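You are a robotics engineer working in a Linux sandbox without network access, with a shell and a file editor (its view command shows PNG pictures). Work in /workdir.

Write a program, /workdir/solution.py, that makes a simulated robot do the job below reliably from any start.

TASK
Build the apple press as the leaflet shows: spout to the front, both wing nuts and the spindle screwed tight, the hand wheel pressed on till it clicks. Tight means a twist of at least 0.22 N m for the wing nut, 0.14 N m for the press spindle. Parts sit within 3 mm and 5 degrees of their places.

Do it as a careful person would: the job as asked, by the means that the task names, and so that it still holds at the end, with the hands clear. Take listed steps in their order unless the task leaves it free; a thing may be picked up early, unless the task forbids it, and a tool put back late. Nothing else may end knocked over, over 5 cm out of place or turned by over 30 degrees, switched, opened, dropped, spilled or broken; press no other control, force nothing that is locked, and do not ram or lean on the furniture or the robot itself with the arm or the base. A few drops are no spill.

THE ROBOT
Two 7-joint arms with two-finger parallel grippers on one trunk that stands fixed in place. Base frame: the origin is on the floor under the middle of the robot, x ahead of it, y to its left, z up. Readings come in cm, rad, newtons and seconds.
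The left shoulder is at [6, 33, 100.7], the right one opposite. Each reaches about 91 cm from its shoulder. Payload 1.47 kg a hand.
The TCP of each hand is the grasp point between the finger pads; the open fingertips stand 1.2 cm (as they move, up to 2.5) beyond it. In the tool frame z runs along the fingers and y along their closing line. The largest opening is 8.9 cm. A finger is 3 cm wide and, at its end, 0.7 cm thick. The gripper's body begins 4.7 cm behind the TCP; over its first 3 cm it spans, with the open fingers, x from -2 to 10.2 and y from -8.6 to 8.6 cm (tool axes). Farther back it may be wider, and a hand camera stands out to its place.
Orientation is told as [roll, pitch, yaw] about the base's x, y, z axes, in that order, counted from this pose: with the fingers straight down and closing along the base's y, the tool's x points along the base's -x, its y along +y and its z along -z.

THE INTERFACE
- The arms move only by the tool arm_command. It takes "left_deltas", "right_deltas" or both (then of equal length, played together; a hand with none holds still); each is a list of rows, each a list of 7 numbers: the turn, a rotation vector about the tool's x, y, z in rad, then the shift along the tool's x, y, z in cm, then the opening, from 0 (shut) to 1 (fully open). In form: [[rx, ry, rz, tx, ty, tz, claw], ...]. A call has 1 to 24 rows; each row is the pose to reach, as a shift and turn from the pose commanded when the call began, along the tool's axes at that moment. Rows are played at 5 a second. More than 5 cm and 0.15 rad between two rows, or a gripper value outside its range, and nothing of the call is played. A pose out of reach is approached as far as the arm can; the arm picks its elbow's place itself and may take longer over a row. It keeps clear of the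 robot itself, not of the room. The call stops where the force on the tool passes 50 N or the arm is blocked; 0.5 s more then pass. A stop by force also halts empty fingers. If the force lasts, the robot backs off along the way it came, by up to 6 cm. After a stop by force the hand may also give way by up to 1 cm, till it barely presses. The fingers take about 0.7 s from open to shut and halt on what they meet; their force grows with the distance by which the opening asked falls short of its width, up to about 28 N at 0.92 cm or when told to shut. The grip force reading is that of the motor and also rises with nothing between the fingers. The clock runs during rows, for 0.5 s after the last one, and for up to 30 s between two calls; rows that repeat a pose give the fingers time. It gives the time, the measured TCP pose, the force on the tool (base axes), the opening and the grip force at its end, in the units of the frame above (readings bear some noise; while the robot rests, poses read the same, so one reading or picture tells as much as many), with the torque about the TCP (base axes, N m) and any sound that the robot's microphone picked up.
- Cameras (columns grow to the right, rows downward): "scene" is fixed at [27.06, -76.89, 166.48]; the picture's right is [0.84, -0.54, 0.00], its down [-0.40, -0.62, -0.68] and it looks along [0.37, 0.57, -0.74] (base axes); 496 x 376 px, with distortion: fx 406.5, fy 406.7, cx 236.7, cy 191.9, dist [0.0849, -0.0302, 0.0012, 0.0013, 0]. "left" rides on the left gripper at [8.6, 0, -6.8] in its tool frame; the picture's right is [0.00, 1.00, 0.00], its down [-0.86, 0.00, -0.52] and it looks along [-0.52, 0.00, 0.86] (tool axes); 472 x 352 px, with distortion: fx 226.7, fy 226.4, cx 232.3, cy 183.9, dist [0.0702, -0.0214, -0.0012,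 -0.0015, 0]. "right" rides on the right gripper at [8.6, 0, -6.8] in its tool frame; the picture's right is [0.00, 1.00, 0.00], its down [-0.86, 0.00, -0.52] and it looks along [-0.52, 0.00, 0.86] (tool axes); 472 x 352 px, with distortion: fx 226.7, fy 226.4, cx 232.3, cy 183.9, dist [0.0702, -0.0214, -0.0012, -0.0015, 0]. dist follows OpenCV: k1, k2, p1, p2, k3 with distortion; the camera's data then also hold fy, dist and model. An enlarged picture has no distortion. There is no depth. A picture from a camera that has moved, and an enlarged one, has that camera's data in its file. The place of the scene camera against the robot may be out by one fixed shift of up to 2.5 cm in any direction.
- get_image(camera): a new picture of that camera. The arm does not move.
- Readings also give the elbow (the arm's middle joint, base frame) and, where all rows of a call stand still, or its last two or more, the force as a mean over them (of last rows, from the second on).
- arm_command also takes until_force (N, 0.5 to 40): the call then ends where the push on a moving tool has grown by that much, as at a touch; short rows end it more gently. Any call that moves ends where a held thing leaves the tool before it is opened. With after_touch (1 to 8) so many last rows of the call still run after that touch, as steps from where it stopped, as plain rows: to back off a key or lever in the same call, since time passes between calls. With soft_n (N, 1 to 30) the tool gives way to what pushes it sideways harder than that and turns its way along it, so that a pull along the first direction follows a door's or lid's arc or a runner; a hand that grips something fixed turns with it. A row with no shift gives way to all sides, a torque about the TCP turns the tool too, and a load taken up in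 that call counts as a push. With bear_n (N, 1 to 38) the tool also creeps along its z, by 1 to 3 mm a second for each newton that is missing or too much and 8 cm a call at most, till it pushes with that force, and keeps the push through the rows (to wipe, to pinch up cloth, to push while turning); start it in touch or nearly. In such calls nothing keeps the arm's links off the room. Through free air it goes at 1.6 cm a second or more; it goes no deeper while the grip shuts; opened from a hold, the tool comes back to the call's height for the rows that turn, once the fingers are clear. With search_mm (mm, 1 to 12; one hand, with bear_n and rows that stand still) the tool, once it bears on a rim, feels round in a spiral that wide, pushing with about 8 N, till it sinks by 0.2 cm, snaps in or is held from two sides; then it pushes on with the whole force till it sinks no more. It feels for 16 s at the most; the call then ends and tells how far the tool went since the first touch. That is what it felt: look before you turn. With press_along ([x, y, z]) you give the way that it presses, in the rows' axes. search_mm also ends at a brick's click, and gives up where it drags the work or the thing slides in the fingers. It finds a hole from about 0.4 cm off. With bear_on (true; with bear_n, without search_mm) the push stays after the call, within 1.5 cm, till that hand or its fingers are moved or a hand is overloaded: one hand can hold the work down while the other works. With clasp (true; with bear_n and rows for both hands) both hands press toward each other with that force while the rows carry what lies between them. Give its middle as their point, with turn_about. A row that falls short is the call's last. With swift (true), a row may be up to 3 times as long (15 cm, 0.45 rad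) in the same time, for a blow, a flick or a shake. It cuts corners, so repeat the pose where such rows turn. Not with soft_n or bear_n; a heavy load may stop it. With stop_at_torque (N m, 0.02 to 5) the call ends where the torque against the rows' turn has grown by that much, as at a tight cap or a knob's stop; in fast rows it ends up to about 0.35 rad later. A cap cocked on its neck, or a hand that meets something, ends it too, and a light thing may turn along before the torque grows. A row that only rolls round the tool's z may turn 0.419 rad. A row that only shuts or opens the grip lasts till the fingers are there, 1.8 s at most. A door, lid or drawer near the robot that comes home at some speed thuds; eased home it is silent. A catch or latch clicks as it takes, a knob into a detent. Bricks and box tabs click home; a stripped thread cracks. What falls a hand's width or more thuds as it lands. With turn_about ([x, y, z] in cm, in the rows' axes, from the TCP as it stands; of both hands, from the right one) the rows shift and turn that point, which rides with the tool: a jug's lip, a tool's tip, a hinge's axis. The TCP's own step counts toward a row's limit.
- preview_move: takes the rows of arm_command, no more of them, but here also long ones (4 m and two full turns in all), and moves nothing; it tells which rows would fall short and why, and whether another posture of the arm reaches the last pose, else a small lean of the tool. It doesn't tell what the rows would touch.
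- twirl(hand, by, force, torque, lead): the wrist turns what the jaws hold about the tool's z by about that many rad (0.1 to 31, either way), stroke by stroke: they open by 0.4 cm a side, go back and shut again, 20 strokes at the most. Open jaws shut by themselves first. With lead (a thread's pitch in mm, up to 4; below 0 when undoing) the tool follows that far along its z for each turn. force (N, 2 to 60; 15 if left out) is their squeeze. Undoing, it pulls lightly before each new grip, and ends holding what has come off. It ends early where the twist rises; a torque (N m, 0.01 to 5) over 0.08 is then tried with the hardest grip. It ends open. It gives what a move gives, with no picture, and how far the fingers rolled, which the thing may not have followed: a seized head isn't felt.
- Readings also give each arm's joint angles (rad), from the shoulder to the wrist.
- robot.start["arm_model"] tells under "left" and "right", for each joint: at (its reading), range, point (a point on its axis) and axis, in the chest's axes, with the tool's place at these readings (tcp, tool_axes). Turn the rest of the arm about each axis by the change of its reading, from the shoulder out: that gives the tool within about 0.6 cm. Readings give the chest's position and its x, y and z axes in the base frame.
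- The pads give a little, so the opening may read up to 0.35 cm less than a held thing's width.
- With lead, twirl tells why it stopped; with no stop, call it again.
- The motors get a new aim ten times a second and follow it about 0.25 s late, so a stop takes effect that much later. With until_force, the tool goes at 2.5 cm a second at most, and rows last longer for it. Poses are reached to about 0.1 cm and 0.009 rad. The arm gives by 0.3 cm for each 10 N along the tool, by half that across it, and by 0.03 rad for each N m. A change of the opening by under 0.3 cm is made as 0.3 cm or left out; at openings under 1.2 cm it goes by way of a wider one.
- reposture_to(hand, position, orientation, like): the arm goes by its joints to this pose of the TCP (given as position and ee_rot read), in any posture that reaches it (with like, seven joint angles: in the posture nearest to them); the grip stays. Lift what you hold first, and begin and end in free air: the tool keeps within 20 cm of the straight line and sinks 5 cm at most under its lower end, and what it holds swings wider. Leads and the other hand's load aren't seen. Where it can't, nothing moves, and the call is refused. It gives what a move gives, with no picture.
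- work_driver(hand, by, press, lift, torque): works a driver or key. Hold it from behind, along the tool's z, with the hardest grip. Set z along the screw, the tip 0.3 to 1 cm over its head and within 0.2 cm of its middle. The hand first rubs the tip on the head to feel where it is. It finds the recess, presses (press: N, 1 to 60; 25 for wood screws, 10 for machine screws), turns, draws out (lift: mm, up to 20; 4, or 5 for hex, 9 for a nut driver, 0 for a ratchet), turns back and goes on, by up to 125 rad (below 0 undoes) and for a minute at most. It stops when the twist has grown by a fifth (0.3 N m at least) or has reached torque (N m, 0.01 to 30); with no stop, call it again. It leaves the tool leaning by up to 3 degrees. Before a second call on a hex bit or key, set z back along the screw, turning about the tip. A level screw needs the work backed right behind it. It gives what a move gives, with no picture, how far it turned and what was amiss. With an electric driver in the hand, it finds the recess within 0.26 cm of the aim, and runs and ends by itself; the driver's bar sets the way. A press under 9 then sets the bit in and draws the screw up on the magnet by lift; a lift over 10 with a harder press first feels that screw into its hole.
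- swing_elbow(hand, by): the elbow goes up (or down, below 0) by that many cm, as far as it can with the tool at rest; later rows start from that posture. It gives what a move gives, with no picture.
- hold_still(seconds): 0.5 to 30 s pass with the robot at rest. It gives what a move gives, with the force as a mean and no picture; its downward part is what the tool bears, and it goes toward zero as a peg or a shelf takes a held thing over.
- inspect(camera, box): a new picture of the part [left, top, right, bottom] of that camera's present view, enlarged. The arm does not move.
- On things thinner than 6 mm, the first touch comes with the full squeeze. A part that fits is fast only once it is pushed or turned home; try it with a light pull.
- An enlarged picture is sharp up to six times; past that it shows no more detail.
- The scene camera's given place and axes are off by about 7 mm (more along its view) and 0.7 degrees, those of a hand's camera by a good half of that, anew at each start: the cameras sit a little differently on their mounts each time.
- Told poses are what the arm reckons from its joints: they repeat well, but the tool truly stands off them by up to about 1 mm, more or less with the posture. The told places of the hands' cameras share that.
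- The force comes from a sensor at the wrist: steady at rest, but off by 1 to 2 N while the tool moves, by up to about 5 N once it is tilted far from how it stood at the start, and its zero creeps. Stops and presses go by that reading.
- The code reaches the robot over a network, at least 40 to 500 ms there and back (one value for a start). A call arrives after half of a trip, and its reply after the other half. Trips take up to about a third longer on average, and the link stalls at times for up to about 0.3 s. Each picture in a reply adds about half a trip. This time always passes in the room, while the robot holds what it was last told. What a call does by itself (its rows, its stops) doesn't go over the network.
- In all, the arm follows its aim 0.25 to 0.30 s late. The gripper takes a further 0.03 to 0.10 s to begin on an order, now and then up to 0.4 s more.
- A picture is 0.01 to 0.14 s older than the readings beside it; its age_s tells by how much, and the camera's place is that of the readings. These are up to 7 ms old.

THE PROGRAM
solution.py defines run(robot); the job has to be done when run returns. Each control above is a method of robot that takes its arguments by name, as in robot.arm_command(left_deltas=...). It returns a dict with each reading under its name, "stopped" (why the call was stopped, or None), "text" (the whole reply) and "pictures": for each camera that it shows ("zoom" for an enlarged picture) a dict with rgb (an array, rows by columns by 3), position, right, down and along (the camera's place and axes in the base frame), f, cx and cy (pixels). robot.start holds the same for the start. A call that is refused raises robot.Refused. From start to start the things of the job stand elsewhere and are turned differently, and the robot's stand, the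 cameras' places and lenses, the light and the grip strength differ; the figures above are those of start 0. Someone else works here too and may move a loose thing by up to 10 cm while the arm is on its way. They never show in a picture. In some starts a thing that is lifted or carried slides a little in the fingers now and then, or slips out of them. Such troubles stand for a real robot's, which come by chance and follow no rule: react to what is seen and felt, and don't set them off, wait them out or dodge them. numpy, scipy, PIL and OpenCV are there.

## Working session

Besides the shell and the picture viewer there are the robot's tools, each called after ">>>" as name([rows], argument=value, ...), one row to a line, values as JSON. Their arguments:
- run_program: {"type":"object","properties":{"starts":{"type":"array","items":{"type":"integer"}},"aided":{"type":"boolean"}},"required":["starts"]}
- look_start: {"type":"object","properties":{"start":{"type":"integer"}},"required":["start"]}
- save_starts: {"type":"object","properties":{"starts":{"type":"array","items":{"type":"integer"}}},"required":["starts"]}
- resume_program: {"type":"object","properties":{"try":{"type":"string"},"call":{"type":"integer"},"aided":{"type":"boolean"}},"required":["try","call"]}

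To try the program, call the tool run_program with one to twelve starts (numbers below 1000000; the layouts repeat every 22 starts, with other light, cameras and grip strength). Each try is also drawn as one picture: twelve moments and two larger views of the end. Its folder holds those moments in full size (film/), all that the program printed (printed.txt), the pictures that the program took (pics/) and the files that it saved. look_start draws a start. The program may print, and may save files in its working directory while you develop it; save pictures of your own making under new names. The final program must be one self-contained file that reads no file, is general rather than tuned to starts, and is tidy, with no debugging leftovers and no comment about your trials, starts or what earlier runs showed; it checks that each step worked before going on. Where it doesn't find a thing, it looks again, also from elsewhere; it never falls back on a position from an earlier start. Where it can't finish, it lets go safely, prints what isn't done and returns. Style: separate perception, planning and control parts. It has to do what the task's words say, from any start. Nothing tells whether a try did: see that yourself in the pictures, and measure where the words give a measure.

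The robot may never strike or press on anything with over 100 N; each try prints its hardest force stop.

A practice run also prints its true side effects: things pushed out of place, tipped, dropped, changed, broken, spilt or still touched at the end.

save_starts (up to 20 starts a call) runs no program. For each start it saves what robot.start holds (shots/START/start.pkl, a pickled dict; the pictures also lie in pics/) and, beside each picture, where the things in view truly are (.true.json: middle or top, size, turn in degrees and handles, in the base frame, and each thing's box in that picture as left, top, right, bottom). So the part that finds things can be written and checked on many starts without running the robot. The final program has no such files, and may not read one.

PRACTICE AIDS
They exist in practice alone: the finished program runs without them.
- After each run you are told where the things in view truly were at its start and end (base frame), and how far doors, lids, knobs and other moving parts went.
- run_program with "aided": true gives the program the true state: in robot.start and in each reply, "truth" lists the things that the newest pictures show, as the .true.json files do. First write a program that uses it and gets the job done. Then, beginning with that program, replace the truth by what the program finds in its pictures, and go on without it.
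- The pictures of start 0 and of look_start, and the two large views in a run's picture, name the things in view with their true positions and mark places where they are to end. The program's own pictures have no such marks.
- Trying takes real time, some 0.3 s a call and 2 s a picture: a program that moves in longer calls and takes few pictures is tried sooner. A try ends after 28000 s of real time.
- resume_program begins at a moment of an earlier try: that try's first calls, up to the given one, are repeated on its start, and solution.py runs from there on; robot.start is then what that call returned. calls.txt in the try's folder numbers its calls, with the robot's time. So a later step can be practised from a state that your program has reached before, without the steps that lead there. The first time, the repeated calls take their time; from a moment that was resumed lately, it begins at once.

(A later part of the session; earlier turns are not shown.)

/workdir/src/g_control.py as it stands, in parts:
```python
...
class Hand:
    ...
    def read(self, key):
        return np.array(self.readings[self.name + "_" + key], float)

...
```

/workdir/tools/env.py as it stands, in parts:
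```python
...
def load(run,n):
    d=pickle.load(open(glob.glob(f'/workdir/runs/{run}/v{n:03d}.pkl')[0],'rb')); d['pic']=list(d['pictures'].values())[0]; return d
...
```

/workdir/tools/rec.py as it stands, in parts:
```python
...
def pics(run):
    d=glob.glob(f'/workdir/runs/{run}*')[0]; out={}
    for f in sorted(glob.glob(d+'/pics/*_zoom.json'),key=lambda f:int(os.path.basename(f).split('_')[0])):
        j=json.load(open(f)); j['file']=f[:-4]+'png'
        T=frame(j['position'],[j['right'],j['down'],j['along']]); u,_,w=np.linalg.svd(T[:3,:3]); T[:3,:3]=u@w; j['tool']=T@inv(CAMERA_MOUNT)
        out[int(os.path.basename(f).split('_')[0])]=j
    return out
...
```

```bash
cd /workdir; ls runs/059_start16/film; ls runs/059_start16/pics | sed -n '1,4p'; python3 - <<'E'
import json,glob,os,numpy as np
calls=[l.split() for l in open('runs/059_start16/calls.txt')]
for j in sorted(glob.glob('runs/059_start16/pics/*.json')):
    n=int(os.path.basename(j).split('_')[0])
    if n<335: continue
    d=json.load(open(j))
    p=np.array(d['position']);a=np.array(d['along'])
    t=(76-p[2])/a[2]
    print(os.path.basename(j)[:-5],np.round(p).astype(int),np.round(p+t*a)[:2].astype(int),int(d['f']),end=' | ')
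E
```

```text
00_0s.png
01_51s.png
02_132s.png
03_243s.png
04_382s.png
05_627s.png
06_961s.png
07_1209s.png
08_1498s.png
09_1875s.png
10_2456s.png
11_2973s.png
000_left.json
000_left.png
000_right.json
000_right.png
1000_zoom [ 72  16 110] [72 16] 366 | 1003_zoom [ 68  37 112] [72 17] 450 | 1009_zoom [ 68  -6 112] [72 15] 458 | 1011_zoom [ 72  12 110] [71 12] 1007 | 1016_zoom [56 13 94] [54 24] 725 | 1021_zoom [56 13 92] [54 23] 490 | 1035_zoom [ 72  20 110] [72 20] 368 | 1038_zoom [ 68  41 112] [72 21] 448 | 1044_zoom [ 68  -2 112] [72 18] 458 | 1046_zoom [ 72  20 114] [72 20] 1007 | 1053_zoom [81 18 94] [70 20] 725 | 1058_zoom [81 18 90] [72 20] 487 | 1072_zoom [ 72  20 110] [72 20] 368 | 1075_zoom [ 68  41 112] [72 21] 450 | 1081_zoom [ 68  -2 112] [72 18] 458 | 1084_zoom [ 72  20 114] [72 20] 1007 | 1089_zoom [81 18 94] [70 20] 719 | 1094_zoom [80 18 90] [72 20] 490 | 337_zoom [54 25 93] [55 18] 548 | 343_zoom [ 61  10 110] [61 10] 474 | 346_zoom [ 75  -2 105] [62  9] 438 | 351_zoom [ 75  26 112] [62 11] 579 | 358_zoom [62 16 95] [64  8] 812 | 363_zoom [62 17 93] [63 10] 550 | 367_zoom [61 -3 95] [68 -8] 550 | 368_zoom [61 -3 95] [68 -8] 484 | 374_zoom [62 -4 97] [69 -9] 838 | 380_zoom [64  6 94] [62 16] 731 | 385_zoom [64  6 92] [62 15] 490 | 395_zoom [ 59  -8 110] [59 -8] 385 | 397_zoom [ 48 -22 105] [59 -9] 441 | 404_zoom [ 77 -11 105] [61 -8] 391 | 407_zoom [ 51   1 112] [51  1] 904 | 410_zoom [ 64  -2 100] [51  1] 797 | 414_zoom [ 61  55 122] [61 55] 332 | 415_zoom [ 61  55 122] [61 55] 572 | 416_zoom [ 61  55 122] [61 55] 577 | 418_zoom [ 61  29 122] [61 29] 332 | 419_zoom [ 61  29 122] [61 29] 572 | 420_zoom [ 61  29 122] [61 29] 577 | 426_zoom [ 61   2 122] [61  2] 332 | 427_zoom [ 61   2 122] [61  2] 572 | 428_zoom [ 61   2 122] [61  2] 577 | 430_zoom [ 61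 -25 122] [ 61 -25] 332 | 431_zoom [ 61 -25 122] [ 61 -25] 572 | 432_zoom [ 61 -25 122] [ 61 -25] 577 | 437_zoom [ 61 -52 122] [ 61 -52] 332 | 438_zoom [ 61 -52 122] [ 61 -52] 572 | 439_zoom [ 61 -52 122] [ 61 -52] 577 | 444_zoom [ 50  25 112] [50 25] 914 | 446_zoom [ 57  42 107] [50 26] 1033 | 454_zoom [ 51 -26 112] [ 51 -26] 947 | 456_zoom [ 57 -43 107] [ 51 -26] 1060 | 458_zoom [ 50 -13 112] [ 50 -14] 948 | 460_zoom [ 55 -27 100] [ 51 -14] 821 | 462_zoom [ 63  10 105] [60 -7] 376 | 465_zoom [ 41   3 112] [59 -7] 551 | 467_zoom [ 66 -25 105] [60 -9] 404 | 469_zoom [ 51  -8 112] [51 -8] 947 | 471_zoom [ 55 -21 100] [51 -8] 830 | 477_zoom [ 54  39 122] [54 39] 332 | 478_zoom [ 54  39 122] [54 39] 572 | 479_zoom [ 54  39 122] [54 39] 577 | 483_zoom [ 54  13 122] [54 13] 332 | 484_zoom [ 54  13 122] [54 13] 572 | 485_zoom [ 54  13 122] [54 13] 577 | 493_zoom [ 54 -14 122] [ 54 -14] 332 | 494_zoom [ 54 -14 122] [ 54 -14] 572 | 495_zoom [ 54 -14 122] [ 54 -14] 577 | 499_zoom [ 54 -41 122] [ 54 -41] 332 | 500_zoom [ 54 -41 122] [ 54 -41] 572 | 501_zoom [ 54 -41 122] [ 54 -41] 577 | 503_zoom [ 54 -68 122] [ 54 -68] 332 | 504_zoom [ 54 -68 122] [ 54 -68] 572 | 505_zoom [ 54 -68 122] [ 54 -68] 577 | 508_zoom [ 86  54 112] [86 54] 885 | 510_zoom [ 72  51 100] [86 54] 766 | 513_zoom [ 77  54 104] [77 54] 681 | 515_zoom [ 79  67 100] [77 54] 687 | 517_zoom [ 68  54 112] [68 54] 885 | 519_zoom [ 82  51 100] [68 53] 759 | 523_zoom [ 75   1 105] [61 -7] 423 | 525_zoom [ 49  11 112] [59 -7] 513 | 536_zoom [ 40 -19 112] [59 -8] 536 | 538_zoom [ 49  -6 110] [49 -6] 994 | 540_zoom [61  1 99] [50 -5] 847 | 543_zoom [ 57  47 122] [57 47] 332 | 544_zoom [ 57  47 122] [57 47] 572 | 545_zoom [ 57  47 122] [57 47] 577 | 547_zoom [ 57  21 122] [57 21] 332 | 548_zoom [ 57  21 122] [57 21] 572 | 549_zoom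 [ 57  21 122] [57 21] 577 | 557_zoom [ 57  -6 122] [57 -6] 332 | 558_zoom [ 57  -6 122] [57 -6] 572 | 559_zoom [ 57  -6 122] [57 -6] 577 | 562_zoom [ 57 -33 122] [ 57 -33] 332 | 563_zoom [ 57 -33 122] [ 57 -33] 572 | 564_zoom [ 57 -33 122] [ 57 -33] 577 | 568_zoom [ 57 -60 122] [ 57 -60] 332 | 569_zoom [ 57 -60 122] [ 57 -60] 572 | 570_zoom [ 57 -60 122] [ 57 -60] 577 | 572_zoom [ 81 -69 110] [ 89 -73] 1033 | 574_zoom [ 75 -85 107] [ 89 -74] 1120 | 576_zoom [ 54 -73 112] [ 54 -73] 1120 | 578_zoom [ 63 -84 100] [ 54 -74] 976 | 581_zoom [ 80 -73 103] [ 80 -73] 788 | 583_zoom [ 67 -66 100] [ 79 -73] 875 | 588_zoom [63 10 94] [61 21] 718 | 593_zoom [63 10 92] [61 20] 487 | 608_zoom [ 72   8 110] [72  8] 368 | 611_zoom [ 68  30 112] [72  9] 450 | 619_zoom [ 68 -14 112] [72  7] 458 | 621_zoom [ 72   8 114] [73  8] 1013 | 625_zoom [ 61  55 122] [61 55] 332 | 626_zoom [ 61  55 122] [61 55] 572 | 627_zoom [ 61  55 122] [61 55] 577 | 629_zoom [ 61  29 122] [61 29] 332 | 630_zoom [ 61  29 122] [61 29] 572 | 631_zoom [ 61  29 122] [61 29] 577 | 637_zoom [ 61   2 122] [61  2] 332 | 638_zoom [ 61   2 122] [61  2] 572 | 639_zoom [ 61   2 122] [61  2] 577 | 641_zoom [ 61 -25 122] [ 61 -25] 332 | 642_zoom [ 61 -25 122] [ 61 -25] 572 | 643_zoom [ 61 -25 122] [ 61 -25] 577 | 647_zoom [ 61 -52 122] [ 61 -52] 332 | 648_zoom [ 61 -52 122] [ 61 -52] 572 | 649_zoom [ 61 -52 122] [ 61 -52] 577 | 654_zoom [ 50 -25 112] [ 50 -25] 947 | 656_zoom [ 57 -42 107] [ 51 -26] 1060 | 663_zoom [ 50  25 112] [50 25] 914 | 665_zoom [ 57  42 107] [50 26] 1032 | 667_zoom [ 50   3 112] [50  3] 915 | 669_zoom [ 55  16 100] [50  3] 796 | 676_zoom [ 50   4 112] [71  8] 498 | 679_zoom [ 81   6 109] [73  8] 376 | 681_zoom [ 81  23 105] [73  9] 408 | 683_zoom [ 54  39 122] [54 39] 332 | 684_zoom [ 54  39 122] [54 39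] 572 | 685_zoom [ 54  39 122] [54 39] 577 | 687_zoom [ 54  13 122] [54 13] 332 | 688_zoom [ 54  13 122] [54 13] 572 | 689_zoom [ 54  13 122] [54 13] 577 | 696_zoom [ 54 -14 122] [ 54 -14] 332 | 697_zoom [ 54 -14 122] [ 54 -14] 572 | 698_zoom [ 54 -14 122] [ 54 -14] 577 | 702_zoom [ 54 -41 122] [ 54 -41] 332 | 703_zoom [ 54 -41 122] [ 54 -41] 572 | 704_zoom [ 54 -41 122] [ 54 -41] 577 | 706_zoom [ 54 -68 122] [ 54 -68] 332 | 707_zoom [ 54 -68 122] [ 54 -68] 572 | 708_zoom [ 54 -68 122] [ 54 -68] 577 | 712_zoom [ 86  54 112] [86 54] 884 | 714_zoom [ 72  51 100] [86 54] 773 | 716_zoom [ 77  54 104] [77 54] 687 | 718_zoom [ 74  67 100] [77 54] 687 | 720_zoom [ 69  54 104] [69 54] 681 | 722_zoom [ 78  64 100] [69 54] 937 | 726_zoom [ 83 -11 112] [73  7] 516 | 728_zoom [ 52  15 112] [71  8] 480 | 738_zoom [ 55  -6 112] [71  7] 540 | 743_zoom [ 57  47 122] [57 47] 332 | 744_zoom [ 57  47 122] [57 47] 572 | 745_zoom [ 57  47 122] [57 47] 577 | 749_zoom [ 57  21 122] [57 21] 332 | 750_zoom [ 57  21 122] [57 21] 572 | 751_zoom [ 57  21 122] [57 21] 577 | 759_zoom [ 57  -6 122] [57 -6] 332 | 760_zoom [ 57  -6 122] [57 -6] 572 | 761_zoom [ 57  -6 122] [57 -6] 577 | 763_zoom [ 57 -33 122] [ 57 -33] 332 | 764_zoom [ 57 -33 122] [ 57 -33] 572 | 765_zoom [ 57 -33 122] [ 57 -33] 577 | 769_zoom [ 57 -60 122] [ 57 -60] 332 | 770_zoom [ 57 -60 122] [ 57 -60] 572 | 771_zoom [ 57 -60 122] [ 57 -60] 577 | 773_zoom [ 81 -69 110] [ 89 -73] 1033 | 775_zoom [ 75 -85 107] [ 89 -74] 1117 | 778_zoom [ 79 -73 112] [ 79 -73] 1013 | 780_zoom [ 67 -66 100] [ 79 -73] 875 | 782_zoom [ 70 -73 104] [ 70 -74] 788 | 784_zoom [ 61 -89 107] [ 70 -74] 1008 | 789_zoom [63 15 94] [60 25] 718 | 794_zoom [62 15 92] [61 24] 487 | 809_zoom [ 72  16 110] [72 16] 369 | 811_zoom [ 68  37 112] [72 17] 448 | 818_zoom [ 68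  -6 112] [72 15] 460 | 820_zoom [ 72  16 114] [72 16] 1007 | 826_zoom [ 61  55 122] [61 55] 332 | 827_zoom [ 61  55 122] [61 55] 572 | 828_zoom [ 61  55 122] [61 55] 577 | 830_zoom [ 61  29 122] [61 29] 332 | 831_zoom [ 61  29 122] [61 29] 572 | 832_zoom [ 61  29 122] [61 29] 577 | 838_zoom [ 61   2 122] [61  2] 332 | 839_zoom [ 61   2 122] [61  2] 572 | 840_zoom [ 61   2 122] [61  2] 577 | 842_zoom [ 61 -25 122] [ 61 -25] 332 | 843_zoom [ 61 -25 122] [ 61 -25] 572 | 844_zoom [ 61 -25 122] [ 61 -25] 577 | 848_zoom [ 61 -52 122] [ 61 -52] 332 | 849_zoom [ 61 -52 122] [ 61 -52] 572 | 850_zoom [ 61 -52 122] [ 61 -52] 577 | 854_zoom [ 50 -25 112] [ 51 -25] 948 | 856_zoom [ 57 -42 107] [ 51 -26] 1060 | 859_zoom [ 50  -2 112] [50 -3] 936 | 861_zoom [ 55 -16 100] [51 -3] 830 | 863_zoom [ 50  12 104] [50 12] 881 | 865_zoom [ 59   2 100] [51 12] 982 | 870_zoom [ 50  16 112] [71 16] 453 | 875_zoom [ 81  14 109] [73 16] 374 | 877_zoom [ 81  31 105] [73 17] 410 | 879_zoom [ 54  39 122] [54 39] 332 | 880_zoom [ 54  39 122] [54 39] 572 | 881_zoom [ 54  39 122] [54 39] 577 | 885_zoom [ 54  13 122] [54 13] 332 | 886_zoom [ 54  13 122] [54 13] 572 | 887_zoom [ 54  13 122] [54 13] 577 | 892_zoom [ 54 -14 122] [ 54 -14] 332 | 893_zoom [ 54 -14 122] [ 54 -14] 572 | 894_zoom [ 54 -14 122] [ 54 -14] 577 | 896_zoom [ 54 -41 122] [ 54 -41] 332 | 897_zoom [ 54 -41 122] [ 54 -41] 572 | 898_zoom [ 54 -41 122] [ 54 -41] 577 | 902_zoom [ 54 -68 122] [ 54 -68] 332 | 903_zoom [ 54 -68 122] [ 54 -68] 572 | 904_zoom [ 54 -68 122] [ 54 -68] 577 | 908_zoom [ 86  54 112] [86 54] 885 | 910_zoom [ 72  51 100] [86 54] 766 | 915_zoom [ 53  53 112] [53 53] 1090 | 917_zoom [ 62  43 100] [53 53] 937 | 919_zoom [ 76  54 104] [76 54] 687 | 921_zoom [ 79  67 100] [76 54] 681 | 925_zoom [ 83  -3 112] [73 15] 516 | 927_zoom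 [ 57   7 105] [71 15] 425 | 931_zoom [ 58  27 105] [71 17] 441 | 940_zoom [81 14 94] [70 16] 718 | 945_zoom [81 14 90] [72 16] 487 | 961_zoom [ 72  16 110] [72 16] 369 | 963_zoom [ 68  38 112] [72 17] 450 | 971_zoom [ 68  -6 112] [72 15] 460 | 973_zoom [ 72  16 114] [72 16] 1007 | 978_zoom [81 14 94] [70 16] 725 | 983_zoom [81 14 90] [72 16] 487 | 
```

```bash
cd /workdir; cat tools/mont.py | head -30; python3 - <<'E'
import cv2,numpy as np
P='runs/059_start16/pics/%s_zoom.png'
ims=[cv2.resize(cv2.imread(P%n),(472,352)) for n in ['374','385','395','397','404','462','465','467','523']]
rows=[np.hstack(ims[i:i+3]) for i in (0,3,6)]
cv2.imwrite('tmp/m16.png',np.vstack(rows))
E
```

```text
import sys, cv2, numpy as np
def mont(files, out, cols=2, scale=1.0, labels=None):
    ims=[cv2.imread(f) if isinstance(f,str) else f for f in files]
    ims=[cv2.resize(i,None,fx=scale,fy=scale,interpolation=cv2.INTER_CUBIC if scale>1 else cv2.INTER_AREA) for i in ims]
    h=max(i.shape[0] for i in ims); w=max(i.shape[1] for i in ims)
    rows=(len(ims)+cols-1)//cols
    M=np.zeros((rows*h,cols*w,3),np.uint8)
    for k,i in enumerate(ims):
        M[k//cols*h:k//cols*h+i.shape[0],k%cols*w:k%cols*w+i.shape[1]]=i
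        if labels: cv2.putText(M,str(labels[k]),(k%cols*w+3,k//cols*h+14),cv2.FONT_HERSHEY_SIMPLEX,0.45,(0,255,255),1)
    cv2.imwrite(out,M)
if __name__=='__main__':
    mont(sys.argv[4:],sys.argv[1],int(sys.argv[2]),float(sys.argv[3]),['' for f in sys.argv[4:]])
```

View /workdir/tmp/m16.png

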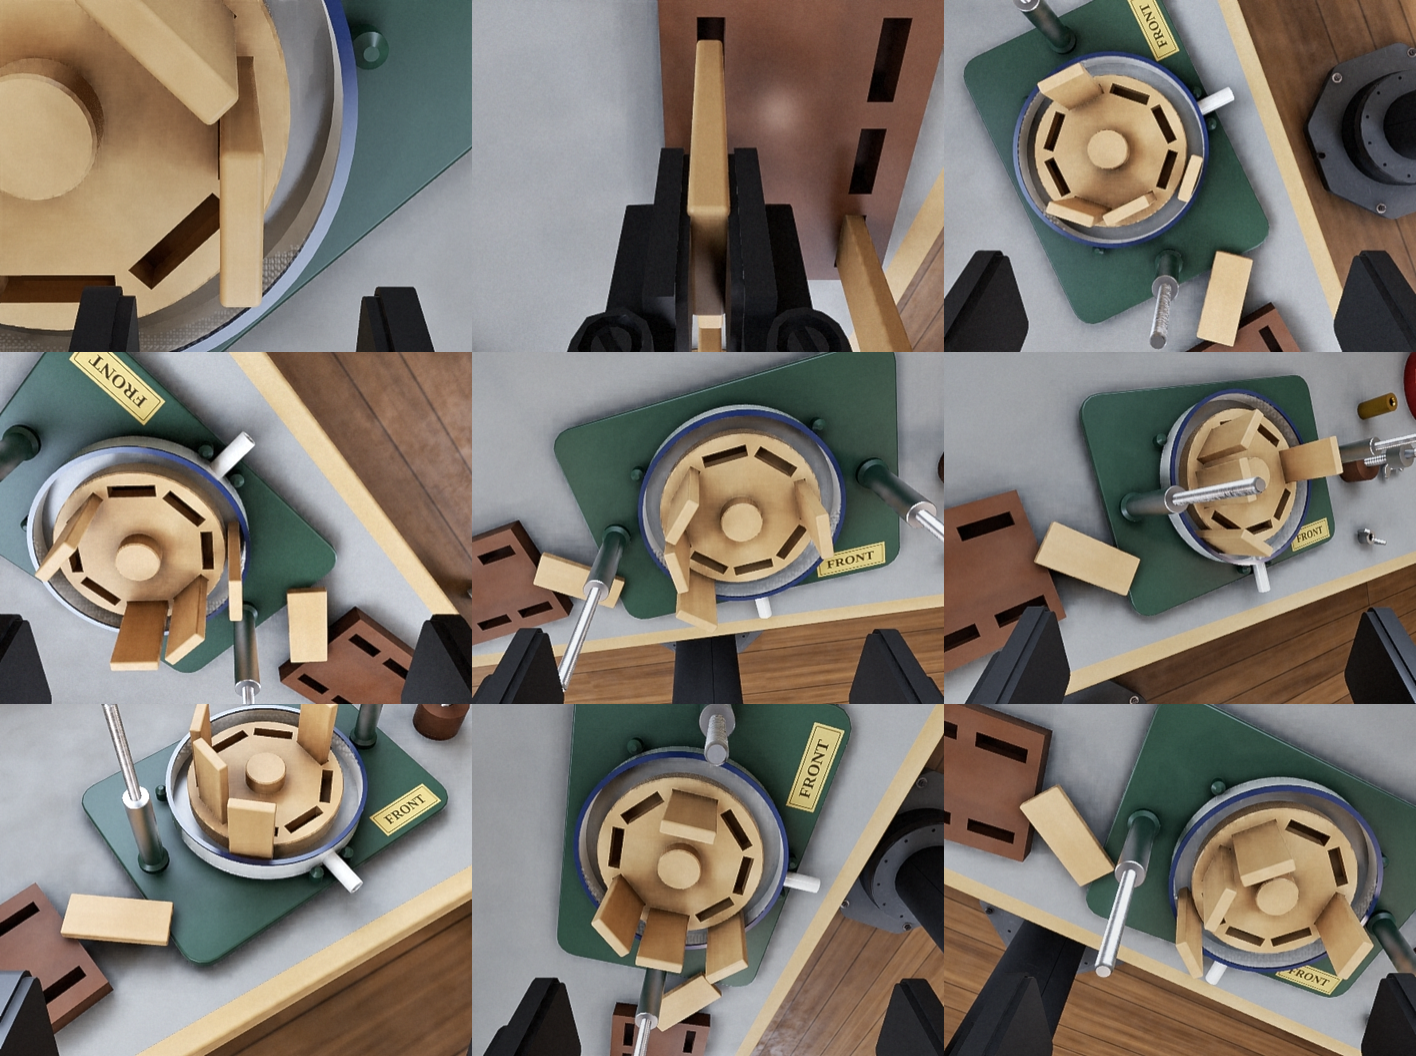

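```bash
cd /workdir; cat src/d_finding.py; cat tmp/c14.py; cat tmp/tset.py; cat tools/rec.py
```

```text
# ======================================================================================
# Perception: finding the table and the things on it
# ======================================================================================

LEAST_MERIT, FAINT_MERIT = 0.48, 0.38


@dataclass(eq=False)
class Thing:
    """A part, a rack or a holder; it moves along with its `host`."""
    kind: Kind
    pose: np.ndarray
    placed: bool = False
    host: "Thing" = None

    @property
    def body(self):
        return self.kind.shape, self.pose

    @property
    def middle(self):
        return apply(self.pose, self.kind.shape.middle)


def bodies(things, but=()):
    return [thing.body for thing in things if thing not in but]


def nearest_twin(kind, pose, other):
    """Of the poses that look the same as a pose, the one that is turned the least against another."""
    return min((pose @ twin for twin in kind.twins), key=lambda twin: gap(twin, other)[1])


def white_balance(pictures):
    """Gains that turn the commonest near-grey colour of the pictures, the table's, into TABLE_GREY."""
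    pixels = np.vstack([cv2.blur(np.asarray(p["rgb"], np.float32), (4, 4))[::4, ::4].reshape(-1, 3) for p in pictures])
    logs = np.log(pixels[pixels.min(1) > 50])
    hue, centre = logs - logs.mean(1, keepdims=True), np.zeros(3)
    for window in (0.25, 0.15, 0.08, 0.05, 0.05):
        near = np.linalg.norm(hue - centre, axis=1) < window
        centre = np.median(hue[near], axis=0)
    return TABLE_GREY / np.exp(centre + np.median(logs[near].mean(1)))


def table_outline(views, level):
    """The convex outline of the grey table top, as far as the views show it."""
    step, corner = 0.5, np.array([25.0, -110.0])
    cells = corner + step * np.stack(np.mgrid[:170, :400], -1)
    points = np.dstack([cells, np.full(cells.shape[:2], level)])
    grey = np.max([sample(v.tint("table"), v.project(points)) * v.covers(points) for v in views], axis=0)
    mask = cv2.morphologyEx((grey > 0.7).astype(np.uint8), cv2.MORPH_OPEN, np.ones((5, 5), np.uint8))
    _, labels, stats, _ = cv2.connectedComponentsWithStats(mask, connectivity=4)
    top = cells[labels == 1 + np.argmax(stats[1:, cv2.CC_STAT_AREA])].astype(np.float32)
    return cv2.approxPolyDP(cv2.convexHull(top), 0.5, True)[:, 0].astype(float)


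class Evidence:
    """What one view says for or against a kind of part, leaving aside the things that are known."""

    def __init__(self, view, kind, others):
        self.view, self.kind, self.others = view, kind, others
        self.known = view.grown(view.silhouettes(list(others) + view.riders), 0.4)
        self.tint = view.tint(kind.colour)
        self.fresh, self._bounds = self.tint * (1 - self.known), {}

    def bounds(self, step):
        if step not in self._bounds:
            self._bounds[step] = self.view.grown(self.fresh, step / 2), self.view.grown(self.fresh, -step / 2)
        return self._bounds[step]

    def scores(self, pose, offsets, step):
        """For shifts of a pose that are `step` apart, how well the colour and the edges agree."""
        view, (most, least) = self.view, self.bounds(step)
        faces, around = view.faces(self.kind, pose, limit=48), view.surround(self.kind.shape, pose, 0.35)
        if min(len(faces), len(around)) < 3:
            return np.zeros(len(offsets))
        colour = (sample(most, view.project(faces + offsets[:, None])).mean(1)
                  - sample(least, view.project(around + offsets[:, None])).mean(1))
        scores, near = 0.5 * colour, colour >= 0.6 * colour.max()
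        if colour.max() > 0.15:
            scores[near] += sweep(view, self.kind.shape, pose, offsets[near], step).mean(1)
        return scores

    def guesses(self, stance, period, cells, step):
        """Likely poses of a part that rests in a stance at one of the cells, as (score, pose)."""
        view, shape, found = self.view, self.kind.shape, []
        middle = apply(stance, shape.middle)
        stance = shift(-middle[0], -middle[1]) @ stance
        footprint = apply(stance, shape.points)[:, :2]
        radius = np.linalg.norm(footprint, axis=1).max()
        coloured = np.unique(np.floor(footprint[shape.colours == self.kind.colour] / 0.8), axis=0)
        cells = cells[view.covers(cells + UP * middle[2], 10)]
        window = 1 + 2 * int(radius / view.scale)
        share = sample(cv2.blur(self.bounds(step)[0], (window, window)), view.project(cells + UP * middle[2]))
        cells = cells[share > max(len(coloured) * 0.2 / (2 * radius) ** 2, 0.35 * share.max(initial=0))]
        tiles = np.floor(cells[:, :2] / max(12.0, 2 * radius)) @ (1, 1000)
        for tile in np.unique(tiles):
            spots = cells[tiles == tile]
            centre, best = spots.mean(0), []
            for yaw in np.linspace(0, period, 1 + int(period * radius / (1.5 * step)), endpoint=False):
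                pose = shift(*centre) @ turn(z=yaw) @ stance
                scores = self.scores(pose, spots - centre, step)
                best += [(scores[k], shift(*spots[k] - centre) @ pose) for k in np.argsort(-scores)[:40:2]]
            found += distinct(best, shape, 0.4 * radius, 6)
        return found

    def sharpen(self, pose, period, step):
        """The best pose on a finer grid round a guess."""
        middle, offsets = apply(pose, self.kind.shape.middle), lattice(step / 3, step, step, 0)
        yaws = np.arange(-3, 4) * 0.4 * step / self.kind.shape.extent if period else [0]
        poses = [about(middle, turn(z=yaw)) @ pose for yaw in yaws]
        scores = np.array([self.scores(p, offsets, step / 3) for p in poses])
        k, j = np.unravel_index(np.argmax(scores), scores.shape)
        return shift(*offsets[j]) @ poses[k]

    def colour(self, pose):
        """How much of the part's colour lies inside its outline, less how much lies just outside."""
        view = self.view
        faces, around = view.faces(self.kind, pose, self.others), view.surround(self.kind.shape, pose, 0.4)
        inside = sample(view.grown(self.tint, 0.1), view.project(faces)).sum() / max(len(faces), 5)
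        return inside - sample(self.fresh, view.project(around)).sum() / max(len(around), 5)


def merit(views, kind, found, others=()):
    """From 0 to 1, how well a fitted part agrees with the pictures in outline and colour."""
    colour = max((Evidence(view, kind, others).colour(found.pose) for view in views), default=0.0)
    return np.sqrt(found.support * max(colour, 0.0))


def sure_merit(kind):
    """The merit that a close look has to give; a plain piece of wood is the most easily mistaken."""
    return 0.65 if kind.name == "stave" else LEAST_MERIT


def distinct(scored, shape, distance, most=12):
    """The best of (score, pose, ...) entries, without those that lie where a better one does."""
    kept = []
    for entry in sorted(scored, key=lambda e: -e[0]):
        middle = apply(entry[1], shape.middle)
        if all(np.linalg.norm(middle - apply(k[1], shape.middle)) > distance for k in kept):
            kept.append(entry)
        if len(kept) == most:
            break
    return kept


def settle(views, kind, pose, reach, others):
    """Fits a part where it rests, trying all its turns about its own axis."""
    found = fit(views, kind.shape, pose, ON_LEVEL, reach, others)
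    if kind.spins:
        scores = [sum((sweep(view, kind.shape, found.pose @ spin, np.zeros((1, 3)), 0.4, others, 2000) - 0.1).sum()
                      for view in views[:2]) for spin in kind.spins]
        found = fit(views, kind.shape, found.pose @ kind.spins[np.argmax(scores)], ON_LEVEL, min(reach, 0.25), others)
    return found


def showing(views, point):
    """The views that show a point, the sharpest first."""
    return sorted((v for v in views if v.covers(point, 12)), key=lambda v: v.pixel_size(point))


def overlaps(shape, pose, others, depth=0.45):
    """Whether a part would cut into one of the others, or lie just where one of its kind does."""
    points, middle = apply(pose, thinned(shape.points, 150)), apply(pose, shape.middle)
    for other, at in others:
        apart = np.linalg.norm(apply(at, other.middle) - middle)
        if apart < other.extent + shape.extent and (other is shape and apart < 1.0
                                                    or other.distance(apply(inv(at), points)).min() < -depth):
            return True
    return False


def search(views, kind, area, level, others, count=1, least=LEAST_MERIT):
    """Up to `count` parts of a kind that rest on the table within an area, as (merit, pose), the best first."""
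    shape, step = kind.shape, float(np.clip(kind.shape.extent / 15, 0.16, 0.9))
    (x0, y0), (x1, y1) = area.outline.min(0) - 2, area.outline.max(0) + 2
    cells = np.stack(np.meshgrid(np.arange(x0, x1, step), np.arange(y0, y1, step), level), -1).reshape(-1, 3)
    cells = cells[area.distance(cells) < 2]
    sources, found, kept = [Evidence(view, kind, others) for view in views], [], []
    for stance, period in kind.stances:
        scored = [(*guess, source) for source in sources for guess in source.guesses(stance, period, cells, step)]
        scored = [g for g in distinct(scored, shape, 0.3 * shape.extent) if not overlaps(shape, g[1], others, 1.0)]
        for score, pose, source in scored[:3 * count + 1]:
            if score > max(0.25, 0.6 * scored[0][0]):
                seen = showing(views, apply(pose, shape.middle))[:3]
                fitted = settle(seen, kind, source.sharpen(pose, period, step), step / 2.5, others)
                found.append((merit(seen, kind, fitted, others), fitted.pose))
        kept = []
        for value, pose in distinct(found, shape, 0.5 * shape.extent):
            if value > least and not overlaps(shape, pose, others + [(shape, p) for _, p in kept]):
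                kept.append((value, pose))
        if kind.colour != "steel" and sum(value > 0.7 for value, _ in kept) >= count:
            break
    return kept[:count]


def gaps(points, level, others):
    """How far points lie from the table and the other things; below 0 they lie inside one."""
    return np.min([points[:, 2] - level] + [shape.distance(apply(inv(at), points)) for shape, at in others], axis=0)


class Tumble:
    """Searches views from several sides for a part that has come to rest anyhow near a point: on others, or leaning."""

    STEP, HEIGHT, BROOD, PARENTS = 0.5, 20.0, 1500, 100

    def __init__(self, views, kind, point, radius, table, level, others):
        self.views, self.kind, self.level, self.others = views, kind, level, others
        self.random, reach = np.random.default_rng(), radius + kind.shape.extent
        centre = np.array([*point[:2], level + self.HEIGHT / 2 - 1])
        cells = centre + lattice(self.STEP, reach, reach, self.HEIGHT / 2)
        near = [(shape, at) for shape, at in others
                if np.linalg.norm(apply(at, shape.middle) - point) < 1.5 * reach + shape.extent]
        room, side = gaps(cells, level, near), 1 + 2 * int(reach / self.STEP)
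        self.corner, self.room = cells[0], room.reshape(side, side, -1)
        ground = lattice(1.0, reach + 8, reach + 8, 0) + (*point[:2], level)
        self.votes = [self.colour_votes(view, ground[table.distance(ground) < 0]) for view in views]
        cells = cells[(np.abs(cells - point)[:, :2].max(1) < radius) & (room > 0) & (room < kind.shape.extent)]
        shares = sum(sample(view.blurred(np.maximum(image, 0), 0.3 * kind.shape.extent), view.project(cells))
                     * view.covers(cells) for view, image in zip(views, self.votes))
        self.middles = cells[np.argsort(-shares)]

    def colour_votes(self, view, ground):
        """Per pixel, from -1 to 1, how much its colour speaks for an unknown part of the kind over the ground."""
        explained = view.grown(view.silhouettes(self.others, self.kind.colour) | view.silhouettes(view.riders), 0.25)
        inside = cv2.fillConvexPoly(np.zeros_like(explained), cv2.convexHull(view.project(ground).astype(np.int32)), 1)
        tint, doubt = view.tint(self.kind.colour), 1 - 0.5 * view.silhouettes(self.others)
        return np.float32(inside * (1 - explained) * (tint - (1 - tint) * doubt))

    def fitness(self, points, normals, blur):
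        """For sets of points on the part's skin, the votes that they cover, less how far they float or sink in."""
        room = ndimage.map_coordinates(self.room, np.moveaxis(points - self.corner, 2, 0) / self.STEP,
                                       order=1, mode="nearest")
        scores = -0.15 * np.abs(room.min(1))
        for view, image in zip(self.views, self.votes):
            facing = np.maximum((unit(view.eye - points) * normals).sum(2), 0)
            scores += (facing * sample(view.blurred(view.grown(image, blur), blur), view.project(points))).mean(1)
        return scores

    def breed(self, count, stance):
        """The fittest pose that can be bred from poses about the `count` likeliest middles, in a stance or anyhow."""
        shape, random = self.kind.shape, self.random
        skin = random.permutation(shape.skin[shape.colours == self.kind.colour])[:90]
        if stance is None:
            attitudes = Rotation.from_quat(random.normal(size=(self.BROOD, 4)))
        else:
            yaws = random.uniform(-PI, PI, (self.BROOD, 1))
            attitudes = Rotation.from_rotvec(yaws * UP) * Rotation.from_matrix(stance[:3, :3])
        middles = random.choice(self.middles[:count], self.BROOD)
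        for scatter in np.geomspace(0.4, 0.03, 10):
            axes = attitudes.as_matrix().swapaxes(1, 2)
            scores = self.fitness((skin[:, :3] - shape.middle) @ axes + middles[:, None], skin[:, 3:] @ axes,
                                  0.3 * scatter * shape.extent)
            parents = np.repeat(np.argsort(-scores)[:self.PARENTS], self.BROOD // self.PARENTS)
            best = frame(middles[parents[0]], axes[parents[0]]) @ shift(*-shape.middle)
            attitudes = Rotation.from_rotvec(random.normal(0, scatter, (self.BROOD, 3))) * attitudes[parents]
            middles = middles[parents] + random.normal(0, 0.5 * scatter * shape.extent, (self.BROOD, 3))
        return best

    def rated(self, pose, spreads, reach):
        """A pose fitted anew, as (merit, pose); one in which the part rests on nothing has no merit."""
        fitted = fit(self.views, self.kind.shape, pose, spreads, reach, self.others)
        points = apply(fitted.pose, self.kind.shape.points)
        sound = (abs(gaps(points, self.level, self.others).min()) < 0.45
                 and sum(v.covers(points).all() for v in self.views) > 1)
        return merit(self.views, self.kind, fitted, self.others) if sound else 0.0, fitted.pose

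    def best(self):
        """The best pose as (merit, pose). The lean of a small part is hard to see, so level axes are favoured."""
        shape, found, stances = self.kind.shape, [], itertools.cycle(stance for stance, _ in self.kind.stances)
        starts = [(count, None) for count in (30, 100, 100, 300, 300, 1000, 3000)]
        starts += zip((300, 1000, 1000, 3000, 10000, 30000), stances)
        for start in starts:
            pose = fit(self.views, shape, self.breed(*start), ANY_WAY, 0.4, self.others).pose
            pose = settle(self.views, self.kind, pose, 0.15, self.others).pose
            found.append((*self.rated(pose, ANY_WAY, 0.12), 0))
            for level_axes in (1, 2):
                up = pose[:3, np.argsort(np.abs(pose[2, :3]))[level_axes:]]
                lean = np.cross(unit(up @ up[2]), UP)
                found.append((*self.rated(about(apply(pose, shape.middle), turn(*lean)) @ pose, NEAR_UPRIGHT, 0.4),
                              level_axes))
        return max(found, key=lambda entry: entry[0] + min(0.06, 0.25 / shape.extent) * entry[2])[:2]


def sockets(kind, things):
    """Where racks and holders keep parts of this kind, as (host, pose)."""
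    if kind.name == "stave":
        return [(thing, pose) for thing in things if thing.kind.name == "rack" for pose in rack_slots(thing.pose)]
    if kind.name == "spindle":
        return [(thing, thing.pose @ shift(z=HOLDER_FLOOR)) for thing in things if thing.kind.name == "holder"]
    return []


def search_sockets(views, kind, things, least):
    """The parts of a kind that stand in their rack or holder, the surest first. A stave may lean in its slot."""
    others, fellows, found = bodies(things), bodies(t for t in things if t.kind is kind), []
    leans = [EYE] + [about((0, 0, 0.7), turn(x=side * 12.5 * DEG)) for side in (-1, 1) if kind.name == "stave"]
    free = [(host, pose) for host, pose in sockets(kind, things)
            if not all(overlaps(kind.shape, pose @ lean, fellows, 0.2) for lean in leans)]
    for host, pose in free:
        seen = showing(views, apply(pose, kind.shape.middle))[:3]
        around, best = others + [(kind.shape, p) for _, p in free if p is not pose], (0.0, None)
        for lean in leans:
            fitted = settle(seen, kind, pose @ lean, 0.3, around)
            value = merit(seen, kind, fitted, around) - (0 if lean is EYE else 0.08)
            if gap(fitted.pose, pose)[0] < 0.8 and value > best[0]:
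                best = value, Thing(kind, fitted.pose, host=host)
        found.append(best)
    return [thing for value, thing in sorted(found, key=lambda entry: -entry[0]) if value > least]


def find_parts(views, kind, area, level, things, count, least=LEAST_MERIT):
    """Up to `count` parts of a kind that are not among the known things, in their sockets or on the table."""
    found = search_sockets(views, kind, things, max(least, LEAST_MERIT))[:count]
    if len(found) < count:
        lying = search(views, kind, area, level, bodies(things + found), count - len(found), least)
        found += [Thing(kind, pose) for _, pose in lying]
    return found


def patch(point, radius):
    """The part of the table round a point."""
    return Solid("table", 0, 200, outline=polygon(radius, 8) + point[:2])


def track(views, shape, pose, spreads, reach, others):
    """Fits a part that may be off by `reach`: first by trying shifts and turns, then by its edges.

    A part that stands on a thread may have turned by any angle.
    """
    step, twists = max(0.08, reach / 8), lattice(0.25, float(spreads[5, 5] > 0.1))
    offsets, most = lattice(step, reach, reach, 0), reach / max(shape.extent, 4)
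    if spreads is ON_AXIS:
        offsets, twists, most = lattice(step, step, step, reach / 2), lattice(0.05, 1), PI / 2
    poses = [about(apply(pose, shape.middle), turn(z=twist * most)) @ pose for twist in twists[:, 0]]
    scores = np.array([sum(sweep(view, shape, p, offsets, step, others).mean(1) for view in views) for p in poses])
    scores -= 0.05 * len(views) * np.hypot(twists, np.linalg.norm(offsets, axis=1) / reach)
    k, j = np.unravel_index(np.argmax(scores), scores.shape)
    return max((fit(views, shape, start, spreads, 0.2, others) for start in (pose, shift(*offsets[j]) @ poses[k])),
               key=lambda found: found.support)


def fit_held(view, shape, pose, tool, others):
    """Fits a part that lies between the pads, where it can only slide along them and swing about their closing line.

    Of a part that is seen edge-on, so few edges tell of that, that only a slide straight down is reckoned with.
    """
    def telling(at):
        return support([view], shape, at, others, tool[:3, 1])

    centre = apply(inv(pose), tool[:3, 3] + tool[:3, 2])
    firm = fit([view], shape, pose, freedom((0.1, 0.03, 0.015), (0.006, 0.01, 0.03), tool), 0.2, others, centre)
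    share, count = telling(firm.pose)
    if count < 35:
        sunk = max(shifted(firm.pose, -np.arange(0.15, 1.9, 0.05)[:, None] * UP), key=telling)
        return Fit(sunk, *support([view], shape, sunk, others)) if telling(sunk)[0] > max(0.5, share + 0.3) else firm
    offsets = lattice(0.12, 1.0, 0, 1.5) @ tool[:3, :3].T
    swung = [about(apply(pose, centre), turn(*angle * tool[:3, 1])) @ pose for angle in np.arange(-8, 9) * 2.5 * DEG]
    scores = np.array([sweep(view, shape, p, offsets, 0.12, others, 100).mean(1) for p in swung])
    k, j = np.unravel_index(np.argmax(scores), scores.shape)
    free = freedom((0.5, 0.04, 0.5), (0.01, 0.1, 0.05), tool)
    slid = max((fit([view], shape, start, free, 0.2, others, centre) for start in (firm.pose, shift(*offsets[j]) @ swung[k])),
               key=lambda found: found.support)
    return slid if slid.support > firm.support + 0.08 else firm
exec(open('/workdir/tools/rec.py').read())
P=pics('056_start14'); ks=list(P)
H={}
for name,fk,sk,ov,kind,pose in (('right',(10,14,17),(71,74,76,80,85),(54,58,65),'disc',shift(77.9,-31.5,74.0)@turn(z=-94*DEG)),('left',(24,28,31),(94,96,99,101,104),(34,41),'pan',shift(76.5,21.1,74.0)@turn(z=67*DEG)@shift(0,1.6))):
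    fv=finger_views([(rgb(P[k]),w) for k,w in zip(fk,(1.78,4.88,8.88))])
    mount=adjust_mount(rough_mount(fv),fv)[0]; bal=white_balance([rgb(P[k]) for k in ov])
    sh=KINDS[kind].shape; sights=[]
    for k in sk:
        v=View(rgb(P[k]),P[k]['tool']@mount,[(finger_screen(8.9),P[k]['tool'])],bal,36)
        f=track([v],sh,pose,ON_LEVEL,1.5,()); print(k,round(f.support,2),f.pose[:3,3]); sights.append((v,P[k]['tool'],sh)); pose=f.pose
    for _ in range(2): mount,pose=adjust_mount(mount,fv,sights,pose)
    print(name,pose[:3,3],(inv(CAMERA_MOUNT)@mount)[:3,3]); H[name]=mount,bal
pickle.dump(H,open('tmp/h14.pkl','wb'))
print([(k,P[k]['f']) for k in ks if k>216 and P[k]['f'] not in (332.2,572.0,577.1)])
exec(open('tmp/e14.py').read())
import re
def cases():
    out=[]
    for tr in T:
        out.append(('14_%d'%tr[0],[mk(k) for k in tr],KINDS['pan'],np.array([62.,-5,LEVEL]),table,LEVEL,others))
    for run,n in (('046',296),('046',327),('046',349),('047',475),('048',298),('048',329),('049',298),('049',329),('050',298),('050',329),('050',651),('051_start44',474),('051_start44',650),('051_start46',180),('051_start48',447),('052_start53',671),('053',670)):
        d=glob.glob(f'runs/{run}*')[0]; ns=sorted(int(f[-8:-4]) for f in glob.glob(d+'/v*.pkl')); ns=[k for k in ns if k<=n][-3:]
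        if len(ns)<3: continue
        name=[l for l in open(d+'/log.txt') if l.startswith('[%d] tumble'%n)][0].split()[2]
        vs=[vload(run,k) for k in ns]
        sts=glob.glob(d+'/state_*.pkl') or glob.glob('runs/*_start%s/state_found.pkl'%d.split('start')[1]); st=pickle.load(open(sts[0],'rb'))
        A=np.zeros((3,3)); b=np.zeros(3)
        for v in vs:
            r=unit(v.pose[:3,:3]@np.array([*(v.size/2-v.centre)/v.f,1])); M=np.eye(3)-np.outer(r,r); A+=M; b+=M@v.eye
        p=np.linalg.solve(A,b); p[2]=st['level']
        out.append((run+'_%d'%n,vs,KINDS[name],p,Solid('table',0,200,outline=st['table']),st['level'],bodies(vs[-1].things)))
    return out
# rebuild calibrated views from the pictures of a plain run
exec(open('/workdir/tools/env.py').read())
def pics(run):
    d=glob.glob(f'/workdir/runs/{run}*')[0]; out={}
    for f in sorted(glob.glob(d+'/pics/*_zoom.json'),key=lambda f:int(os.path.basename(f).split('_')[0])):
        j=json.load(open(f)); j['file']=f[:-4]+'png'
        T=frame(j['position'],[j['right'],j['down'],j['along']]); u,_,w=np.linalg.svd(T[:3,:3]); T[:3,:3]=u@w; j['tool']=T@inv(CAMERA_MOUNT)
        out[int(os.path.basename(f).split('_')[0])]=j
    return out
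def rgb(j):
    return dict(j,rgb=cv2.imread(j['file'])[:,:,::-1])
```

```bash
cd /workdir; sed -n 1,252p src/b_parts.py | grep -n -i -E "stave|pan|disc|SLOT|class |def " | head -70
```

```text
8:PAN_FLOOR, DISC_FACE, DISC_TOP, SLOT_RADIUS, SLOT_FLOOR = 0.4, 1.8, 3.2, 4.9, 0.6
9:STAVE_LENGTH, SPACER_LENGTH, BEAM_TOP, BUSH_TOP = 7.5, 4.0, 2.4, 3.2
17:class Site:
33:class Kind:
51:    def steady(self):
53:        return {"pan": [(EYE, 2 * PI)], "hoop": [(EYE, PI)], "disc": [(EYE, PI / 4)], "plate": self.stances[:1],
54:                "spacer": self.stances[:1], "stave": self.stances[:1], "nut": self.stances[:1]}.get(self.name, self.stances)
57:def turns(count, flips=False):
62:def spins(period, step=3):
66:def on_side(height, lean=0.0):
70:def base_kind():
84:def pan_kind():
86:              Solid("white", PAN_FLOOR, 1.1, 0.8, bevel=(0, 0.2)),
88:    shape = Shape(solids + [Solid("white", 0, PAN_FLOOR, 7.9)], 0.4, drawn=solids)
91:    return Kind("pan", shape, "blue", [(EYE, 0)], sites=sites, spins=spins(360))
94:def slot(k):
95:    return turn(z=k * PI / 4) @ shift(0, SLOT_RADIUS, SLOT_FLOOR)
98:def disc_kind():
99:    solids = [Solid("wood", 0, DISC_FACE, 6.3, bevel=(0, 0.08)), Solid("wood", DISC_FACE, DISC_TOP, 1.58, bevel=(0, 0.1))]
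100:    slots = [line_mark(rectangle(1.62, 0.42), DISC_FACE - SLOT_FLOOR, 0.25, slot(k)) for k in range(8)]
102:    return Kind("disc", Shape(solids, 0.3, slots), "wood", [(EYE, 0)], turns(8), sites, spins=spins(45))
105:def stave_kind():
106:    twins = turns(2, about((0, 0, STAVE_LENGTH / 2), FLIP))
108:    shape = Shape([Solid("wood", 0, STAVE_LENGTH, outline=rectangle(1.6, 0.4, 0.1), bevel=(0.1, 0.1))], 0.2,
113:    return Kind("stave", shape, "wood", stances, twins, sites, 8)
116:def hoop_kind():
128:def plate_kind():
135:def spacer_kind():
143:def beam_kind():
151:def nut_kind():
167:def spindle_kind():
180:def wheel_kind():
187:def rack_slots(rack):
192:    base_kind(), beam_kind(), pan_kind(), disc_kind(), hoop_kind(), wheel_kind(), plate_kind(),
194:    stave_kind(),
202:def fingertip(opening):
208:def finger_outline(opening):
223:def finger_screen(opening):
235:def hand_balls(opening):
```

```bash
cd /workdir; cat tmp/e14.py; sed -n 84,114p src/b_parts.py; ls shots | tr '\n' ' '; python3 - <<'E'
exec(open('/workdir/tools/rec.py').read())
P=pics('059_start16')
for k,j in P.items():
    if k>340: break
    p=np.array(j['position']);a=np.array(j['along']); t=(75-p[2])/a[2]
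    print(k,(p+t*a)[:2].round().astype(int),int(t),int(j['f']),end=' | ')
E
```

```text
exec(open('/workdir/tools/rec.py').read())
P=pics('056_start14'); H=pickle.load(open('tmp/h14.pkl','rb')); LEVEL=74.0; T,who=pickle.load(open('tmp/w14.pkl','rb'))
base=shift(62.9,-7.0,LEVEL)@turn(z=-83*DEG)
def mk(k): h=who[k]; return View(rgb(P[k]),P[k]['tool']@H[h][0],[(finger_screen(8.9),P[k]['tool'])],H[h][1],36)
others=[(KINDS['base'].shape,base),(KINDS['rack'].shape,shift(57.05,21.15,LEVEL)@turn(z=-91*DEG)),(KINDS['disc'].shape,shift(77.9,-31.5,LEVEL))]
table=Solid('table',0,200,outline=np.array([[49,-70],[110,-70],[110,60],[49,60.]]))
kind=KINDS['pan']
def pan_kind():
    solids = [Solid("white", 0, 2.19, 8.0, 7.69), Solid("blue", 2.19, 2.4, 8.0, 7.69),
              Solid("white", PAN_FLOOR, 1.1, 0.8, bevel=(0, 0.2)),
              Solid("white", 7.9, 11.2, 0.6, at=shift(z=0.84) @ turn(x=PI / 2))]
    shape = Shape(solids + [Solid("white", 0, PAN_FLOOR, 7.9)], 0.4, drawn=solids)
    sites = [Site(spin @ shift(0, 7.77, 1.5), 0.47, (0.85, 0.75, 0.6, 0.35), askew=40 * DEG) for spin in turns(24)]
    sites += [Site(shift(0, -10.8, 0.84) @ turn(z=PI / 2), 1.2, (0.5,), 30.0, 40 * DEG, (0,))]
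    return Kind("pan", shape, "blue", [(EYE, 0)], sites=sites, spins=spins(360))


def slot(k):
    return turn(z=k * PI / 4) @ shift(0, SLOT_RADIUS, SLOT_FLOOR)


def disc_kind():
    solids = [Solid("wood", 0, DISC_FACE, 6.3, bevel=(0, 0.08)), Solid("wood", DISC_FACE, DISC_TOP, 1.58, bevel=(0, 0.1))]
    slots = [line_mark(rectangle(1.62, 0.42), DISC_FACE - SLOT_FLOOR, 0.25, slot(k)) for k in range(8)]
    sites = [Site(shift(z=2.55) @ turn(z=k * PI / 12), 3.16, (0.6, 0.35), askew=45 * DEG) for k in range(3)]
    return Kind("disc", Shape(solids, 0.3, slots), "wood", [(EYE, 0)], turns(8), sites, spins=spins(45))


def stave_kind():
    twins = turns(2, about((0, 0, STAVE_LENGTH / 2), FLIP))
    end = edge_rows(spread((1.57, -0.3, 0.03), (1.57, 0.3, 0.03), 0.15), (0, 1, 0), (1, 0, 0), -UP, True)
    shape = Shape([Solid("wood", 0, STAVE_LENGTH, outline=rectangle(1.6, 0.4, 0.1), bevel=(0.1, 0.1))], 0.2,
                  [moved_rows(twin, end) for twin in twins])
    sites = [Site(shift(z=6.3), 0.8, (1.0, 0.5)),
             Site(shift(z=6.4) @ turn(z=PI / 2), 3.2, (0.9, 0.4, 0.1), 0.8, offsets=(0, 0.5, -0.8, -1.2))]
    stances = [(on_side(0.4), PI), (on_side(1.6) @ turn(z=PI / 2), PI), (EYE, PI)]
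    return Kind("stave", shape, "wood", stances, twins, sites, 8)

0 1 10 11 2 3 4 5 6 7 8 9 10 [ 84 -58] 42 516 | 14 [ 84 -58] 42 402 | 17 [ 84 -58] 42 290 | 24 [84 32] 42 516 | 28 [84 32] 42 402 | 31 [84 32] 42 290 | 34 [57 47] 47 332 | 35 [57 47] 47 572 | 36 [57 47] 47 577 | 41 [57 21] 47 332 | 42 [57 21] 47 572 | 43 [57 21] 47 577 | 54 [57 -6] 47 332 | 55 [57 -6] 47 572 | 56 [57 -6] 47 577 | 58 [ 57 -33] 47 332 | 59 [ 57 -33] 47 572 | 60 [ 57 -33] 47 577 | 65 [ 57 -60] 47 332 | 66 [ 57 -60] 47 572 | 67 [ 57 -60] 47 577 | 71 [ 83 -33] 36 681 | 74 [ 83 -32] 36 718 | 76 [ 83 -33] 36 681 | 81 [ 83 -33] 36 681 | 84 [ 83 -33] 36 681 | 93 [78 19] 36 523 | 96 [78 19] 36 559 | 98 [78 19] 36 488 | 101 [78 19] 36 555 | 103 [78 19] 36 555 | 111 [ 65 -31] 39 1007 | 114 [ 55 -32] 36 1241 | 116 [ 64 -38] 35 1241 | 123 [ 56 -10] 15 248 | 128 [ 56 -12] 11 233 | 134 [70 43] 11 233 | 140 [68 44] 15 248 | 146 [73 -2] 22 322 | 157 [66 -1] 22 348 | 162 [ 71 -22] 22 317 | 172 [ 66 -24] 22 322 | 179 [65  0] 22 319 | 189 [63  0] 22 327 | 196 [72 22] 16 309 | 201 [71 21] 12 250 | 206 [77 18] 34 290 | 209 [78 19] 34 304 | 215 [78 18] 42 346 | 222 [76 20] 36 497 | 226 [71 23] 16 308 | 232 [70 22] 12 249 | 238 [57 -9] 15 251 | 239 [57 -9] 15 233 | 244 [57 -8] 17 310 | 254 [ 65 -12] 46 600 | 257 [ 71 -15] 17 334 | 267 [ 64 -12] 38 471 | 270 [ 83 -33] 17 431 | 275 [ 85 -33] 14 341 | 279 [ 65 -11] 17 341 | 280 [ 65 -11] 17 302 | 286 [ 64 -12] 19 431 | 289 [ 64 -12] 38 474 | 293 [57  8] 21 1007 | 299 [57 10] 19 634 | 303 [66 -7] 21 634 | 304 [66 -7] 21 484 | 309 [63 -7] 23 1007 | 313 [56 13] 21 994 | 318 [56 15] 19 627 | 322 [ 66 -16] 21 629 | 323 [ 66 -16] 21 478 | 329 [ 64 -17] 23 1007 | 332 [56 16] 22 812 | 337 [55 18] 19 548 | 
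```

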